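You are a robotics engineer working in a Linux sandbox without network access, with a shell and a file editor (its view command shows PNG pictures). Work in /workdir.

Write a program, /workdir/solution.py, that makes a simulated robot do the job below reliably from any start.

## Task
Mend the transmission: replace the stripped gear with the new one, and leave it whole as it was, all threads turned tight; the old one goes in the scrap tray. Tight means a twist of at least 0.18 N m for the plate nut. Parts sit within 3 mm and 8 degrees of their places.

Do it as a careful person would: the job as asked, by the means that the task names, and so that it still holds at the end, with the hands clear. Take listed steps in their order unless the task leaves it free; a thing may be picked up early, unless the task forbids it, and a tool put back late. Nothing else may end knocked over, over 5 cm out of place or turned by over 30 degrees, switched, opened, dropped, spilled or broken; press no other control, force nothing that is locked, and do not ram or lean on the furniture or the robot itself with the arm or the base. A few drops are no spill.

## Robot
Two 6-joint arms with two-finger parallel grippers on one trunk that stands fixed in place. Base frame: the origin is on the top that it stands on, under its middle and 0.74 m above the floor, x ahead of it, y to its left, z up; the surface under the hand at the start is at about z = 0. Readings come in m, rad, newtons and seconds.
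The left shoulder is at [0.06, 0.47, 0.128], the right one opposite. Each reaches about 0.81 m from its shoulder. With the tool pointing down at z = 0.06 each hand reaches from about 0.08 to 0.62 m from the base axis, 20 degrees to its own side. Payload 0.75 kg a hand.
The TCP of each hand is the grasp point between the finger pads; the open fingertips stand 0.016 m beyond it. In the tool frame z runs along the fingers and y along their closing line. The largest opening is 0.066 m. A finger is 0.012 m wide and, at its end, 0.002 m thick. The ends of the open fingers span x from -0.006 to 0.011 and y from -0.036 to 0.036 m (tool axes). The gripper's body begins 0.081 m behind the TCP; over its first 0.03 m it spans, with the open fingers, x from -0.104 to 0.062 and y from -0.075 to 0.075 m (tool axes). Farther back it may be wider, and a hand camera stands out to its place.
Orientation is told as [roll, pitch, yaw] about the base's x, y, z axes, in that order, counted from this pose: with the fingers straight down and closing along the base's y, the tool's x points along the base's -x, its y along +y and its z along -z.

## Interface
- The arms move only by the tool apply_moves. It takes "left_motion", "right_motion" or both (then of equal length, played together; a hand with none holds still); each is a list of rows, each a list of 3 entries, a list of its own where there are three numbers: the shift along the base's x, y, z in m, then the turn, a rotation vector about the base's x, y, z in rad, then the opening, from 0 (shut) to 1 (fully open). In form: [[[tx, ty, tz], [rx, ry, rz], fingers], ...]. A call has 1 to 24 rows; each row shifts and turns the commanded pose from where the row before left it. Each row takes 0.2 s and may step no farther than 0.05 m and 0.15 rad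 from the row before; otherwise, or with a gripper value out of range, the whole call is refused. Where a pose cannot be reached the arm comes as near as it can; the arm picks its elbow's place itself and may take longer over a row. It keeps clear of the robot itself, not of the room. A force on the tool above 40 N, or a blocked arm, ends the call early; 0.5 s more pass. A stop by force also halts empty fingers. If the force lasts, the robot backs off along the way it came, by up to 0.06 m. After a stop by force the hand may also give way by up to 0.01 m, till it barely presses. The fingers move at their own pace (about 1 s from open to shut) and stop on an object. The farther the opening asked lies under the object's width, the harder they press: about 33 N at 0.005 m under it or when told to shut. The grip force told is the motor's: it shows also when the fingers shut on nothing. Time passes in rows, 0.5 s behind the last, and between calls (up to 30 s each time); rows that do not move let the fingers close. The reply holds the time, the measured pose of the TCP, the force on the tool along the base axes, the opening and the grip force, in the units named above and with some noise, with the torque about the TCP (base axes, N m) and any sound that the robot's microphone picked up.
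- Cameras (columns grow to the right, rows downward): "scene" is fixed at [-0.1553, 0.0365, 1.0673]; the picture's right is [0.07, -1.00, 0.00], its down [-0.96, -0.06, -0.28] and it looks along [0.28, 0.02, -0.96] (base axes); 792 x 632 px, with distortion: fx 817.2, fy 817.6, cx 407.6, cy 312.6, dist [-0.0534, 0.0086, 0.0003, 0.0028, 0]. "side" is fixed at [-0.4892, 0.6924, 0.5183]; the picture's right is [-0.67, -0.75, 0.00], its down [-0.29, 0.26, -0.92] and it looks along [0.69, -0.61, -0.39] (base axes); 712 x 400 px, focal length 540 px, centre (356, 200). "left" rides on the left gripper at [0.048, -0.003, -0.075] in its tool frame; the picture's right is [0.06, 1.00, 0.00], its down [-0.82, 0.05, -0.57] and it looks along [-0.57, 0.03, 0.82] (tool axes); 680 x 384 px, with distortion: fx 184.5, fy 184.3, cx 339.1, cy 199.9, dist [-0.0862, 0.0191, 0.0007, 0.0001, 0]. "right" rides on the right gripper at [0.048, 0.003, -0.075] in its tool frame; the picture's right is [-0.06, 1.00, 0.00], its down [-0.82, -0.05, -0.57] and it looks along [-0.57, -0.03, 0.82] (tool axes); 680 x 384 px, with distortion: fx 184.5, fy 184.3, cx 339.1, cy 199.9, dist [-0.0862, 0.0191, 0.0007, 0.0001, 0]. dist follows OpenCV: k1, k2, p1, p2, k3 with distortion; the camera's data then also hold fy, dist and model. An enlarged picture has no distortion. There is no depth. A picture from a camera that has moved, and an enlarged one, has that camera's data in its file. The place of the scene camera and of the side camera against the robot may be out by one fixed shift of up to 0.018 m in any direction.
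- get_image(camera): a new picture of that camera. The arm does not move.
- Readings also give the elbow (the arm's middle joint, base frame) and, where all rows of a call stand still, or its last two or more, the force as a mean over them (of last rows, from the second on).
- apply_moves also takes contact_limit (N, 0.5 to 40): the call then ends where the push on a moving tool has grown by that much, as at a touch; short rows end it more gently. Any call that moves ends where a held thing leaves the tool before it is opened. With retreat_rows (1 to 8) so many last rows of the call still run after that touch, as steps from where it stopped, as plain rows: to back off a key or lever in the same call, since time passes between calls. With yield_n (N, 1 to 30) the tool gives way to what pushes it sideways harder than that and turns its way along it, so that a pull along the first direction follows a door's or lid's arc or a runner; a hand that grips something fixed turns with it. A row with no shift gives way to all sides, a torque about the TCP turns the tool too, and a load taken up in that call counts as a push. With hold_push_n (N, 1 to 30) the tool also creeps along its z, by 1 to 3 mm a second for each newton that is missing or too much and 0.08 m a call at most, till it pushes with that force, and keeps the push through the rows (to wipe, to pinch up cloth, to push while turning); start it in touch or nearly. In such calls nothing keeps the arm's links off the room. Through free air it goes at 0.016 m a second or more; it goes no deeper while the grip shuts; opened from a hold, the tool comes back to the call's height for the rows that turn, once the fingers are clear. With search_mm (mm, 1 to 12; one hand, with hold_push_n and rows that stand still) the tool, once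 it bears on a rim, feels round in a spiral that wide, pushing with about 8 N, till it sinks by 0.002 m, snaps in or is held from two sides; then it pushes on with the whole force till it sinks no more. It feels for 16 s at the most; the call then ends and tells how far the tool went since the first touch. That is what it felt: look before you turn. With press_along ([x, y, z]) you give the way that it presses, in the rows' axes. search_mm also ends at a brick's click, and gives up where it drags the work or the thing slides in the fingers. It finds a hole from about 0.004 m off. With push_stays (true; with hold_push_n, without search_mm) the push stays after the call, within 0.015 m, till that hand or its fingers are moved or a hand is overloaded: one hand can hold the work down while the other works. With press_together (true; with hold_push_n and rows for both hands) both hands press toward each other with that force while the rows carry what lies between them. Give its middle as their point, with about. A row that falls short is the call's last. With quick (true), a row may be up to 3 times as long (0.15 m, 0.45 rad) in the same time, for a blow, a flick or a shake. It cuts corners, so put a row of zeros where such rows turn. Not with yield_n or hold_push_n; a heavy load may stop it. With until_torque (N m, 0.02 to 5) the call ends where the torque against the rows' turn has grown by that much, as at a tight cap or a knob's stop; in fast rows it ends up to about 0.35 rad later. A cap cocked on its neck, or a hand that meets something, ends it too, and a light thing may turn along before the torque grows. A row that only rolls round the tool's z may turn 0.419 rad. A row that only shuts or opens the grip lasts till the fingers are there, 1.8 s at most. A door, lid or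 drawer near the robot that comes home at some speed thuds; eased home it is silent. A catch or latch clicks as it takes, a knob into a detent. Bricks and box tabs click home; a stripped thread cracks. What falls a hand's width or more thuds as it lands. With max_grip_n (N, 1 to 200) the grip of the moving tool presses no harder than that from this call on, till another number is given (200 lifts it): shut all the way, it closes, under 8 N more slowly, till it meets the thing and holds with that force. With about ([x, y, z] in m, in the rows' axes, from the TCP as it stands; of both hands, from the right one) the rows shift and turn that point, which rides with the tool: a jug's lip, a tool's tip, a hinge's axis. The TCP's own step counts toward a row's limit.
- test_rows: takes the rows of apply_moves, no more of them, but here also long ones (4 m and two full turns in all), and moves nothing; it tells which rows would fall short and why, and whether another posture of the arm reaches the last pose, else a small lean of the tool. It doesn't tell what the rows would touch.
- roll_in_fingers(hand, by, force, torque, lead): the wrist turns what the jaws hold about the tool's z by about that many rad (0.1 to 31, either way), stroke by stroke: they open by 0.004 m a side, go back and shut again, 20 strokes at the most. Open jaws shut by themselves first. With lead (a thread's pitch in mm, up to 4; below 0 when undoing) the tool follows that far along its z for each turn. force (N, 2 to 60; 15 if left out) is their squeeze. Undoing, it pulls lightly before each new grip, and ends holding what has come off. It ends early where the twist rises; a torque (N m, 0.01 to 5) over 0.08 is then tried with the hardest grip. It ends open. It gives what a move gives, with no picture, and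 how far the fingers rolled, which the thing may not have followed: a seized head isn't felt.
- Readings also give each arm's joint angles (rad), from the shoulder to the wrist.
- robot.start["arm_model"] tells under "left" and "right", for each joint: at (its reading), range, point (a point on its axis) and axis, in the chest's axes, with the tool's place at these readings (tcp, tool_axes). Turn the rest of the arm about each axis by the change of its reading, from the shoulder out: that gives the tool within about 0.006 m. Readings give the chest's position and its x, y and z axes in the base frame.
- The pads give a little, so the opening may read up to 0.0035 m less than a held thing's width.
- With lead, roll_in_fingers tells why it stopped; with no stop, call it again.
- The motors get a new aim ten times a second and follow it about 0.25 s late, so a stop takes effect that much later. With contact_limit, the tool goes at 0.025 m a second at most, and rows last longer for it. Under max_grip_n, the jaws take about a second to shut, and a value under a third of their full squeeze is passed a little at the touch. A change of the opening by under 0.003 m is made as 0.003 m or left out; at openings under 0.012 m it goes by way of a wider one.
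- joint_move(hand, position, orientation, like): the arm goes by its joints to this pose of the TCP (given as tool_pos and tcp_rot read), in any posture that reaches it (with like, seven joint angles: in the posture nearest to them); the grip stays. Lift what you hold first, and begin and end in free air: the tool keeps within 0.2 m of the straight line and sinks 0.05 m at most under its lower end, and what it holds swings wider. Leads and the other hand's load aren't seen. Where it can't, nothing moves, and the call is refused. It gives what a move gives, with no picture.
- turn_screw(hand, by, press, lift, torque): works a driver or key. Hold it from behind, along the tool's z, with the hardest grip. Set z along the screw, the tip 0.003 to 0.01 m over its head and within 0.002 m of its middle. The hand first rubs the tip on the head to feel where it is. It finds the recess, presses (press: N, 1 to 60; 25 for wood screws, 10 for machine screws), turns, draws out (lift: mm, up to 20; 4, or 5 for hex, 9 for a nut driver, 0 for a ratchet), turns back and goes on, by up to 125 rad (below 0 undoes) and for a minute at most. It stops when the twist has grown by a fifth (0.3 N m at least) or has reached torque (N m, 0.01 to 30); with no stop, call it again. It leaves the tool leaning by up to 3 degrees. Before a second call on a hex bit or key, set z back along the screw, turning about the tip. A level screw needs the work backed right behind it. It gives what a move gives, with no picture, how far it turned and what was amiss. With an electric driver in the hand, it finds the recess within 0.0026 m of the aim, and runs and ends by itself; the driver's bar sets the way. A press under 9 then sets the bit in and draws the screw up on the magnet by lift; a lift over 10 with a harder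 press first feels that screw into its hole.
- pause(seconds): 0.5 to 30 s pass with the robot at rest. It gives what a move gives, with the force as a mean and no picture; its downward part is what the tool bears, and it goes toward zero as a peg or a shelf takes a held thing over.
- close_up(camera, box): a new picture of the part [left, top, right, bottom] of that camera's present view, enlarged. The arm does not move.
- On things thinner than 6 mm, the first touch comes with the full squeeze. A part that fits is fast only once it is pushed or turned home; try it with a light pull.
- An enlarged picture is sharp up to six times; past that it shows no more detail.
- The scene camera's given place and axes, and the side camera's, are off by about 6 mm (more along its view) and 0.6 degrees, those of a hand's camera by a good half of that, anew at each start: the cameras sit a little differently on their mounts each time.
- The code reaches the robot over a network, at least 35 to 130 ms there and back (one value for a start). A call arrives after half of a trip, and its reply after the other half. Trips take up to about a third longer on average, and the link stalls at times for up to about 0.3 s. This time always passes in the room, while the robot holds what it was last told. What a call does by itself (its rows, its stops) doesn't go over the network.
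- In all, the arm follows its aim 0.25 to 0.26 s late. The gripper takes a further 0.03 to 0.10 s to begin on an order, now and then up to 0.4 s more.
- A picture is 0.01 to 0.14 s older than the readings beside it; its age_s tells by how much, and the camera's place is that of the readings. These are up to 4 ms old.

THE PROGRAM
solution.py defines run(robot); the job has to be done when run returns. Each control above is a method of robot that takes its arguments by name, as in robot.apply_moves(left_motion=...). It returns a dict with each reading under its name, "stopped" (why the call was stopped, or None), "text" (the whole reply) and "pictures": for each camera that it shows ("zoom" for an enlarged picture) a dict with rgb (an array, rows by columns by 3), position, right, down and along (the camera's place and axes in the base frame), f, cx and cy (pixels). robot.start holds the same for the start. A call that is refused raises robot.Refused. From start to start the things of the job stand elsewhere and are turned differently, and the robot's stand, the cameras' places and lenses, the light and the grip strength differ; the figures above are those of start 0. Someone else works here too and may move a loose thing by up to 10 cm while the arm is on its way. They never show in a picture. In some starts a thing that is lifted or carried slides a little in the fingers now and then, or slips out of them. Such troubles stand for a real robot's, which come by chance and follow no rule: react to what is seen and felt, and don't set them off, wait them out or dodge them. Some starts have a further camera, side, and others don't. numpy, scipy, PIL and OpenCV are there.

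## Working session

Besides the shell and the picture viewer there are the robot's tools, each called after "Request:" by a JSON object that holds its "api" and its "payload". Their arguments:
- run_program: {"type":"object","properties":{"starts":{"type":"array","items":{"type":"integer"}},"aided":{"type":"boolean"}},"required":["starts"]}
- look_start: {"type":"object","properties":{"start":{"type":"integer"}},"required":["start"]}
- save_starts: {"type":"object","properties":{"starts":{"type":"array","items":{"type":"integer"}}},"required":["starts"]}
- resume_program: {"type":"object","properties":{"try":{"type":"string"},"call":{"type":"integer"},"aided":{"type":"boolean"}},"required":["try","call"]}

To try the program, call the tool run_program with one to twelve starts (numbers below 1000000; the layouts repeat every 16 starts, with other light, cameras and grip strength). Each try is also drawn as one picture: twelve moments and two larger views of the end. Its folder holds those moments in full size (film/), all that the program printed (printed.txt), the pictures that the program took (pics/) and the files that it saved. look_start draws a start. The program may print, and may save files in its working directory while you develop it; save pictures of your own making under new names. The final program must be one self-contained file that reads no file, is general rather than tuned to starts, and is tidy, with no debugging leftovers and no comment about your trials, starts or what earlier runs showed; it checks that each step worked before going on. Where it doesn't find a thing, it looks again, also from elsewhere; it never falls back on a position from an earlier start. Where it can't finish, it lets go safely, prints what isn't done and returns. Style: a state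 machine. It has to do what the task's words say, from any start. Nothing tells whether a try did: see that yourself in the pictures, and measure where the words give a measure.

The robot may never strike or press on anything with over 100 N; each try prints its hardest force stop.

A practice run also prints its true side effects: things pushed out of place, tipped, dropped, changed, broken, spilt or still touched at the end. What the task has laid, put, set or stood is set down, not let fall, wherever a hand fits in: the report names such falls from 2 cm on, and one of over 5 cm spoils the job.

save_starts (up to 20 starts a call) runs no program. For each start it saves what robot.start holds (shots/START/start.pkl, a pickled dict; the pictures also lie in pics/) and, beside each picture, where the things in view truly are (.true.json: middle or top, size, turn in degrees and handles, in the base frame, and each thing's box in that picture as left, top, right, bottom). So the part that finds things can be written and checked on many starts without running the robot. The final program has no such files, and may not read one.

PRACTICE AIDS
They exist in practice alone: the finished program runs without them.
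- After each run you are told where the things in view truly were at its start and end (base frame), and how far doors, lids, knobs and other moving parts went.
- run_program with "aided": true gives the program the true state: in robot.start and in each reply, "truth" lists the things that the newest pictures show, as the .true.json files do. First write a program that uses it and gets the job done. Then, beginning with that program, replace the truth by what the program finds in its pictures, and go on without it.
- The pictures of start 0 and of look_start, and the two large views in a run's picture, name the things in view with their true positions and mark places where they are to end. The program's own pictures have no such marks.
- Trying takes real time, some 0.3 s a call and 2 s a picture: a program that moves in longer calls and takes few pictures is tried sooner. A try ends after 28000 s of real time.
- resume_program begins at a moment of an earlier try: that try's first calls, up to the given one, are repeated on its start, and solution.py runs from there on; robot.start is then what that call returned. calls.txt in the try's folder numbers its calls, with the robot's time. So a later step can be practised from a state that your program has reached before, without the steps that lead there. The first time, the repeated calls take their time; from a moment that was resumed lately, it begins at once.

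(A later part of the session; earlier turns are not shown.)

```bash
cd /workdir; cat runs/005*/printed.txt | cut -c1-420 | sed 's/  */ /g' | awk 'NR<45 || /roll|=====|close|lift|down|rig|fingers|Error/'
```

```text
3 left step go [100. 250. 250.] t 3.0 true [101.5 250.7 255.3] [ -0.5 1. -89.7] lag [-1.5 -0.7 -5.3] F [1.7, -3.1, 3.1] M [0.13, 0.1, 0.04] w 0.0659 0.0 None 
4 right step go [140. 0. 200.] t 5.0 true [136.8 -6. 200.5] [-0.4 -0.1 0.2] lag [ 3.2 6. -0.5] F [-1.2, -6.8, -1.3] M [-0.19, 0.04, -0.01] w 0.0659 0.0 None 
fingers 0.9906542056074766 [-0.0018 -0.0023 -0.0013 0.0014 0.0005 -0.0007]
rig 0.8026315789473685 244 [-0.1 1.03 -2.08 -2.1 3.7 -4.89]
===== keeper
7 right step go [140. 35.8 190. ] t 8.7 true [141.5 18.5 190.2] [-2.1 5.3 89.5] lag [-1.4 3.3 -0.5] F [-1.6, -9.0, -3.5] M [0.13, -0.11, -0.03] w 0.0358 0.0 None 
8 right step go [140. 35.8 190. ] t 9.5 true [141. 33.3 189. ] [ 0.3 1.5 90. ] lag [-1. 2.7 0.8] F [1.2, 4.6, 2.6] M [-0.16, 0.07, 0.01] w 0.0358 0.1 None 
9 right step settle t 10.5 true [140.1 35.9 187. ] [ 0.1 0.7 90.1] lag [-0.8 2.2 3.6] F [1.1, 5.7, 3.3] M [-0.16, 0.1, 0.02] w 0.0358 0.0 None 
10 right step settle t 11.4 true [139.9 35.6 187.8] [-0.1 0.6 90.2] lag [-0.6 2.4 5.2] F [-0.3, -5.3, -3.2] M [0.19, 0.05, 0.0] w 0.0358 0.0 None 
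11 right step settle t 12.4 true [140.3 36.2 186.9] [-0. 0.2 90.2] lag [-1. 1.9 7.9] F [1.4, 9.6, 3.2] M [-0.19, 0.08, 0.02] w 0.0358 0.0 None 
14 right step go [140. 35.8 170. ] t 13.4 true [138.3 34.6 161.3] [-0.3 1.9 90.3] lag [1.7 1.7 8.8] F [0.3, 10.5, 0.6] M [-0.17, -0.02, -0.01] w 0.0358 0.0 None 
15 right step settle t 14.4 true [139.5 34.4 161.1] [-0.3 2. 90.2] lag [ 1.9 2.8 16. ] F [0.5, 2.9, -2.5] M [0.0, 0.03, -0.04] w 0.0358 0.1 None 
16 right step settle t 15.3 true [141.5 35.8 168.9] [-0.1 0.5 89.7] lag [ 0.3 2.5 15.1] F [0.5, 4.2, -1.3] M [-0.04, 0.04, -0.01] w 0.0358 0.1 None 
17 right step go [140. 35.8 155. ] t 17.1 true [140.2 34. 151.1] [-0.2 1.3 90.2] lag [-0.2 2. 4. ] F [1.5, 8.7, 6.1] M [-0.22, -0.08, -0.02] w 0.0358 0.1 None 
18 right step settle t 18.2 true [140.2 34.5 151.3] [ 0.1 1.3 90.1] lag [-0.4 3. 6.9] F [1.2, 3.2, 1.1] M [-0.13, -0.04, -0.01] w 0.0358 0.1 None 
19 right step settle t 19.2 true [140.2 34.6 151.8] [-0. 1.2 90.2] lag [-0.6 4. 9.3] F [1.0, 0.4, -2.3] M [0.07, 0.05, 0.01] w 0.0358 0.1 None 
20 right step settle t 20.1 true [139. 35.7 152.2] [-0.3 0.4 90.2] lag [ 0.4 3.9 11.5] F [1.2, 3.9, -0.4] M [-0.14, 0.12, 0.01] w 0.0358 0.0 None 
21 right step settle t 21.1 true [139.3 36.8 152.8] [-0.2 0. 89.8] lag [ 1. 2.9 13.1] F [1.5, 9.0, 0.9] M [-0.21, 0.1, 0.03] w 0.0358 0.1 None 
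22 right step settle t 22.0 true [139.6 36.9 154.2] [-0.2 -0. 89.8] lag [ 1.2 2. 13.5] F [-0.2, 0.2, -3.3] M [0.18, -0.05, -0.02] w 0.0358 0.2 None 
24 right step close t 23.9 true [139.7 36.9 154.3] [-0.1 0. 90. ] lag [ 1.2 2. 13.4] F [1.2, 8.0, 0.0] M [-0.07, -0.1, 0.01] w 0.0208 32.7 None 
27 right step lift t 25.6 true [140.3 36. 164.4] [-0. -0. 89.9] lag [ 0.6 2.7 13.3] F [-0.5, 0.1, -3.6] M [0.19, -0.06, -0.01] w 0.0208 33.2 None ['heard: pop']
28 right step lift t 26.9 true [140.2 36.5 179.4] [ 0.3 -0.6 89.8] lag [0.6 2. 8.2] F [-0.3, -2.7, -3.7] M [0.19, -0.05, -0.02] w 0.0208 33.1 None 
29 right step go [140. 35.8 190. ] t 27.9 true [139.1 32.3 190.1] [ 0.6 0.9 90. ] lag [ 0.8 3.1 -0.1] F [-2.3, -9.4, -2.4] M [0.19, -0.12, -0.03] w 0.0208 33.4 None 
33 right step go [ 0. -150. 190.] t 30.2 true [ -1.3 -146.3 195.4] [-0.3 0.2 90.6] lag [ 2.2 2. -2.1] F [-1.6, 5.4, 1.9] M [-0.17, 0.01, 0.0] w 0.0208 32.8 None 
34 right step go [ 0. -150. 39.] t 31.9 true [ -3.5 -150.8 43.4] [ 0.7 1.1 91. ] lag [ 1.1 2.7 -6.4] F [-0.1, 0.4, 2.2] M [-0.16, -0.09, 0.05] w 0.0208 33.0 None 
35 right step go [ 0. -150. 29.] t 32.9 true [ -2.8 -153.7 36.3] [ 1.1 0.9 90.2] lag [ 2.6 3.9 -7.6] F [-0.1, 1.2, 2.7] M [-0.19, -0.01, -0.03] w 0.0208 33.5 None 
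36 right step down t 34.8 true [ -1. -153.1 18.3] [ 0.9 0.5 90.2] lag [ 0.5 3.4 -10. ] F [-0.2, 0.5, 1.2] M [0.17, 0.05, -0.02] w 0.0208 32.7 stopped in row 5 (right hand): the force on the tool changed by as much as was asked; the commanded pose now lies on the row's line, as far along as the tool got ["stopped in row 5 (right hand): the force on the tool changed by as much as was asked; the commanded pose n
37 right step open t 36.1 true [ -1.2 -153.9 18.2] [ 0.9 0.8 90.2] lag [0.2 0.8 0.1] F [0.1, 0.8, -0.9] M [0.2, -0.06, 0.01] w 0.0358 0.0 None 
39 right step t 37.3 true [ -0.6 -158. 52.2] [-0.2 1.6 90.1] lag [0.4 4.7 7.1] F [-0.6, 0.3, -4.0] M [0.21, 0.06, -0.04] w 0.0358 0.1 None 
41 right step go [ 0. -150. 190.] t 38.9 true [ 2.5 -151.6 185.5] [-1.2 0.4 89.2] lag [-0.3 -0. 6.2] F [0.6, 1.4, -3.0] M [0.14, 0.1, 0.02] w 0.0358 0.1 None 
===== pulley
42 right step go [140. 35.8 190. ] t 41.2 true [139.7 28.3 182.8] [-0.6 2. 89.2] lag [-0.6 1.9 4. ] F [-0.3, -5.6, -0.3] M [-0.1, -0.09, 0.01] w 0.0557 0.0 None 
43 right step go [140. 35.8 190. ] t 41.9 true [141.1 33.8 186.6] [-0.3 0.8 89.5] lag [-1.1 1.8 3.4] F [-1.6, -8.8, -3.6] M [0.08, -0.01, -0.02] w 0.0557 0.1 None 
44 right step settle t 42.9 true [140.7 36.2 189. ] [-0.2 0.5 89.8] lag [-1.6 0.9 3.5] F [-1.2, -9.3, -3.7] M [0.15, 0.03, 0.05] w 0.0557 0.0 None 
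45 right step settle t 43.8 true [139.9 37.1 188.6] [-0.2 0.2 90.1] lag [-1.3 -0.3 4.8] F [0.8, 0.9, 1.1] M [-0.13, 0.09, 0.0] w 0.0557 0.1 None 
46 right step settle t 44.8 true [139.3 36.9 187.6] [-0.3 0.3 90.1] lag [-0.6 -1.2 6.9] F [0.8, 6.0, 0.9] M [-0.16, 0.09, 0.04] w 0.0557 0.0 None 
49 right step go [140. 35.8 150. ] t 46.0 true [139. 36.6 140.9] [-0.9 1.4 90.4] lag [ 1.1 -0. 9.3] F [1.1, 7.4, 1.1] M [-0.15, -0.05, -0.02] w 0.0557 0.0 None 
50 right step settle t 47.0 true [139.9 36.1 141.9] [-0.7 1.1 90.2] lag [ 0.9 -0.1 15.6] F [2.3, 12.3, 1.9] M [-0.18, 0.07, 0.02] w 0.0557 0.1 None 
51 right step settle t 47.9 true [139.4 35.7 145.7] [-0.4 0.8 89.9] lag [ 1.5 -0. 18.2] F [1.0, 4.5, -1.9] M [0.14, 0.02, -0.05] w 0.0557 0.0 None 
52 right step go [140. 35.8 135. ] t 49.7 true [140.1 36. 132.4] [-0.3 0.6 89.9] lag [-0.1 0.1 2.6] F [-0.2, 2.2, 2.2] M [-0.19, 0.1, 0.03] w 0.0557 0.1 None 
53 right step settle t 50.6 true [139.9 36. 132.3] [-0.3 0.6 89.9] lag [ 0. -0.1 4.8] F [-1.3, -3.1, -1.1] M [0.15, 0.06, -0.04] w 0.0557 0.0 None 
54 right step settle t 51.6 true [139.4 35.9 132.4] [-0.2 0.8 90.3] lag [ 0.6 -0.1 6.9] F [0.0, 1.8, 0.6] M [-0.08, -0.06, 0.02] w 0.0557 0.1 None 
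55 right step settle t 52.5 true [139.3 35.6 129.6] [-0.2 0.7 90.1] lag [ 1.2 0.1 11.8] F [1.2, 8.1, 0.9] M [-0.18, 0.01, 0.05] w 0.0557 0.1 None 
56 right step settle t 53.5 true [139.7 35.4 130.4] [-0.3 0.8 90.1] lag [ 1.3 0.5 15.3] F [0.0, -0.8, -2.8] M [0.21, 0.05, -0.04] w 0.0557 0.1 None 
57 right step settle t 54.4 true [140.9 35.9 132.8] [-0.5 0.1 90.2] lag [ 0.4 0.3 16.6] F [-0.3, 1.6, -2.6] M [0.21, 0.02, -0.02] w 0.0557 0.0 None 
59 right step close t 56.0 true [140. 36.3 135.6] [-0.4 0.1 90. ] lag [ 1.3 -0.1 13.8] F [0.0, -2.8, -3.4] M [0.2, 0.04, 0.0] w 0.0406 32.7 None 
62 right step lift t 57.7 true [139.6 35.9 142.5] [-0.6 0.3 90.1] lag [ 1.7 0.1 16.9] F [0.1, 0.9, -4.2] M [0.19, 0.04, -0.03] w 0.0406 32.6 None 
63 right step lift t 59.0 true [139.6 35.6 153.5] [-0.5 0.3 90.1] lag [ 1.7 0.3 16. ] F [-0.6, -0.2, -3.4] M [0.2, 0.04, -0.04] w 0.0406 32.5 None 
64 right step go [140. 35.8 190. ] t 60.4 true [139. 34.8 185.7] [-0.3 0.5 89.7] lag [0.9 0.5 4.3] F [-1.8, -9.2, -3.3] M [0.17, -0.08, 0.0] w 0.0406 33.4 None 
68 right step go [ 0. -230. 190.] t 63.1 true [ 0.5 -219.9 196.4] [-0.2 -1.1 90.4] lag [ 0.4 -4.2 -1.7] F [-0.2, 4.7, -0.2] M [0.2, 0.12, -0.03] w 0.0406 32.7 None 
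69 right step go [ 0. -230. 38.] t 64.8 true [ -2.5 -228. 40.3] [ 0.4 0.6 91.3] lag [-0.5 0.1 -4.6] F [0.0, 0.0, 2.6] M [-0.15, -0.08, 0.04] w 0.0406 32.6 None 
70 right step go [ 0. -230. 28.] t 65.8 true [ -0.6 -230.5 31.4] [-0. 0.2 90. ] lag [ 0.4 0.7 -3.6] F [0.0, 0.0, 1.6] M [-0.15, 0.04, -0.04] w 0.0406 32.5 None 
71 right step down t 67.5 true [ 0.1 -230.9 18.2] [-0.3 0.1 89.9] lag [ -0.6 1.3 -10.7] F [0.3, -0.6, -0.6] M [0.19, 0.01, 0.02] w 0.0406 33.5 stopped in row 5 (right hand): the force on the tool changed by as much as was asked; the commanded pose now lies on the row's line, as far along as the tool got ["stopped in row 5 (right hand): the force on the tool changed by as much as was asked; the commanded pose n
72 right step open t 68.8 true [ -1.4 -231.3 18. ] [-0.4 0.2 89.9] lag [1.5 0.4 0.2] F [-0.3, 0.4, 0.2] M [0.03, 0.05, -0.04] w 0.0557 0.1 None 
74 right step t 70.0 true [ 0.4 -233.6 54.1] [-1. 0.5 89.8] lag [0.6 2.4 5.2] F [0.0, 0.0, -3.7] M [0.14, 0.07, -0.02] w 0.0557 0.0 None 
76 right step go [ 0. -230. 190.] t 71.7 true [ 2.3 -232.2 186.6] [-0.8 -0.1 89.1] lag [0. 0.2 5.4] F [-0.3, -0.8, -2.7] M [0.14, 0.03, -0.01] w 0.0557 0.1 None 
===== nutR
77 right step go [140. -26. 190.] t 74.2 true [137.1 -30.7 181.9] [-0. 2. 89.8] lag [1.9 0.2 4.6] F [-1.2, -6.3, -1.7] M [0.06, -0.09, -0.02] w 0.0387 0.1 None 
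78 right step go [140. -26. 190.] t 75.0 true [139.3 -26.9 184.8] [ 0.3 1.1 90. ] lag [0.7 0.9 5.1] F [-0.5, -6.3, -1.3] M [-0.07, 0.11, 0.04] w 0.0387 0.1 None 
79 right step settle t 76.0 true [138.9 -25. 189.4] [-0.1 0.3 90. ] lag [ 1.7 -0.2 4.7] F [-0.1, -3.9, -1.0] M [0.0, 0.04, -0.03] w 0.0387 0.0 None 
80 right step settle t 76.9 true [139.7 -24. 188.7] [-0.1 -0.1 90.1] lag [ 1.9 -2.1 5.8] F [1.0, 3.5, 2.9] M [-0.18, 0.1, 0.0] w 0.0387 0.0 None 
81 right step settle t 77.9 true [139.6 -25.5 186.5] [-0.4 0.2 90.1] lag [ 2.2 -2.1 9.1] F [0.8, 6.1, 2.3] M [-0.1, 0.07, 0.04] w 0.0387 0.0 None 
84 right step go [140. -26. 156.] t 79.1 true [139.5 -24.7 155.1] [-0.1 -0. 89.9] lag [ 0.4 -0.8 0.8] F [0.9, 0.8, 2.0] M [-0.17, 0.0, 0.01] w 0.0387 0.1 None 
85 right step settle t 80.1 true [139.4 -24.7 154.6] [-0.1 -0. 90. ] lag [ 0.9 -1.8 2. ] F [-0.1, 0.8, 2.8] M [-0.04, -0.04, 0.02] w 0.0387 0.1 None 
86 right step settle t 81.0 true [139.4 -24.5 154.6] [ 0. 0.1 90.1] lag [ 1.4 -3. 3.2] F [-1.2, 1.0, 0.7] M [0.15, -0.07, -0.01] w 0.0387 0.1 None 
87 right step go [140. -26. 141.] t 82.4 true [139.9 -24.2 139.7] [-0. 0. 90.1] lag [ 0.1 -1.6 1.2] F [-1.1, 0.3, 1.5] M [-0.21, -0.01, 0.02] w 0.0387 0.0 None 
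88 right step settle t 83.3 true [139.3 -25.6 137.8] [-0.2 0.4 90.2] lag [ 0.8 -1.7 4.2] F [0.1, 2.3, 2.5] M [-0.18, -0.06, 0.02] w 0.0387 0.0 None 
89 right step settle t 84.3 true [139. -25.9 137.1] [-0.1 0.5 90.3] lag [ 1.7 -1.6 7.5] F [0.2, 5.1, 0.9] M [-0.16, -0.01, 0.01] w 0.0387 0.1 None 
90 right step settle t 85.3 true [139. -26.8 137.4] [-0.2 0.7 90.3] lag [ 2.4 -0.9 10.4] F [0.6, 0.6, -0.6] M [0.1, -0.07, -0.01] w 0.0387 0.1 None 
91 right step settle t 86.3 true [139.9 -26.8 137.8] [-0.3 0.7 89.8] lag [ 2.4 -0.3 12.9] F [0.7, 2.8, 1.0] M [-0.16, 0.1, 0.01] w 0.0387 0.0 None 
92 right step settle t 87.2 true [140.4 -25.8 139.6] [-0.3 0.4 89.7] lag [ 2. -0.7 13.7] F [0.1, 0.7, -2.6] M [0.15, 0.04, -0.01] w 0.0387 0.1 None 
94 right roll t 145.3 true [147.5 -23.7 133.9] [ 0.8 -0.1 57.6] lag [-5.3 -2.9 19.1] F [2.0, -2.4, 2.3] M [-0.1, -0.21, 0.05] w 0.0371 18.3 the grip shut on nothing ['fingers rolled: -2.635', 'strokes: 3', 'stopped: the grip shut on nothing']
96 right roll t 147.4 true [147.5 -23.7 133.8] [ 0.8 -0.1 57.6] lag [0. 0. 0.1] F [2.3, -2.9, 1.7] M [-0.09, -0.24, 0.05] w 0.0371 20.3 the jaws are shut, and hold nothing ['fingers rolled: 0.0', 'strokes: 0', 'stopped: the jaws are shut, and hold nothing']
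98 right roll t 149.6 true [147.1 -23.7 134. ] [ 0.4 -0.4 57.3] lag [ 0.5 0.1 -0.1] F [1.1, -2.7, 1.6] M [-0.02, -0.02, -0.07] w 0.0365 20.4 the jaws are shut, and hold nothing ['fingers rolled: 0.0', 'strokes: 0', 'stopped: the jaws are shut, and hold nothing']
102 right step lift t 151.3 true [146.8 -23.5 134.2] [-0.3 -0.3 57.5] lag [ 0.3 -0.2 9.9] F [0.7, -1.7, -15.9] M [0.54, -0.25, -0.06] w 0.0362 32.9 None 
103 right step lift t 153.1 true [140.3 -22.5 141.6] [-0.7 0.6 58.1] lag [ 6.9 -1.3 12.6] F [0.1, 3.9, -4.4] M [0.03, -0.05, -0.03] w 0.024 33.0 None 
104 right step go [140. -26. 180.] t 154.8 true [131.7 -28.2 171.7] [-0.5 3.6 90.7] lag [ 6.9 -2.7 8.6] F [-0.5, -0.2, -3.4] M [0.15, -0.04, -0.01] w 0.0 25.6 stopped in row 5 (right hand): the held thing left the tool; the commanded pose is now the measured one ['stopped in row 5 (right hand): the held thing left the tool; the commanded pose is now the measured one']
108 right step go [ 0. -300. 180.] t 157.7 true [ 0.1 -292.8 189.9] [ 0.7 -2.5 89.9] lag [ 1.2 -2.5 -5.3] F [-1.3, 3.7, 0.5] M [0.17, 0.09, 0.0] w 0.0 25.7 None 
109 right step go [ 0. -300. 44.] t 159.2 true [ -3.1 -297.9 50.4] [ 0.9 -0.8 91.1] lag [ 0. -0.2 -8.4] F [-0.8, 0.0, 1.9] M [-0.15, -0.09, 0.03] w 0.0 25.5 None 
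110 right step go [ 0. -300. 34.] t 160.2 true [ -1. -300.3 42.2] [ 0.6 -0.8 90.5] lag [ 0.8 0.4 -8.4] F [-0.7, -0.3, 2.5] M [-0.14, -0.06, 0.02] w 0.0 25.5 None 
111 right step down t 161.8 true [ -0.7 -299.3 20.9] [ 0.7 -0.6 90.4] lag [-0.3 -0.3 -7.9] F [0.3, 0.3, 2.5] M [-0.14, -0.13, 0.06] w 0.0 25.6 None 
112 right step open t 163.3 true [ -0.9 -299.2 20.5] [ 0.8 -0.8 90.4] lag [-0. -0.3 -7.5] F [-0.6, -0.1, 2.6] M [-0.16, -0.08, 0.1] w 0.039 0.0 None 
114 right step t 164.5 true [ 0.7 -304.4 57.4] [-0.1 -0.6 90.2] lag [-0.3 4.3 -2.9] F [-0.9, 0.4, -3.8] M [0.14, 0.11, -0.02] w 0.039 0.0 None 
116 right step go [ 0. -300. 190.] t 166.1 true [ 0.6 -303. 192.5] [-0.3 -1.1 89.1] lag [ 2. 0.9 -0.6] F [0.2, 0.2, -3.1] M [0.09, 0.1, 0.02] w 0.039 0.1 None 
117 right step go [ 100. -250. 250.] t 167.7 true [ 97.6 -255.1 252.4] [ 0.4 1.4 89.5] lag [ 0.5 0.2 -3.2] F [-0.3, -3.1, -2.9] M [0.15, -0.08, -0.02] w 0.039 0.0 None 
fingers 0.97 [-0.0016 0.001 0.0026 -0.0023 0.0024 0.005 ]
rig 0.7142857142857143 220 [ 1.5 0.44 -0.65 -3.54 -0.42 1.82]
===== nutL
137 left roll t 263.3 true [140. 145.6 143.1] [ 0.5 -0.4 86.1] lag [-0.8 -3.2 -5.2] F [-0.6, 2.5, -0.4] M [-0.15, -0.09, 0.03] w 0.0582 0.1 None ['fingers rolled: -15.533', 'strokes: 6']
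139 left roll t 351.4 true [139.8 145.2 146.3] [ 0.8 -0.5 74.5] lag [ 0.2 0.4 -3.3] F [-0.5, 2.2, -1.7] M [-0.19, -0.1, -0.03] w 0.0659 0.1 None ['fingers rolled: -15.533', 'strokes: 6']
141 left roll t 425.4 true [139.9 145. 148.6] [ 0.8 -0.4 73.9] lag [-0.1 0.2 -2.2] F [-0.4, 1.7, -1.5] M [-0.23, -0.05, 0.04] w 0.0358 0.1 None ['fingers rolled: -15.708', 'strokes: 6']
145 left step lift t 427.1 true [139.9 145.8 152.2] [ 1.2 -0.6 74. ] lag [ 0.1 -0.7 6.3] F [0.7, -1.3, -3.9] M [-0.23, -0.05, 0.0] w 0.0224 33.4 None 
146 left step lift t 428.5 true [139.7 146.6 160.9] [ 1.8 -0.8 74. ] lag [ 0.4 -1.5 7.6] F [0.1, 0.2, -4.3] M [-0.21, -0.07, 0.04] w 0.0224 33.3 None 
154 left step down t 439.3 true [ 0.9 168.4 25.7] [ 0.2 1.3 -90.1] lag [ -1.7 1.6 -11.8] F [0.1, 0.1, 0.4] M [-0.27, 0.05, 0.02] w 0.0224 32.9 stopped in row 5 (left hand): the force on the tool changed by as much as was asked; the commanded pose now lies on the row's line, as far along as the tool got ["stopped in row 5 (left hand): the force on the tool changed by as much as was asked; the commanded pose now
```

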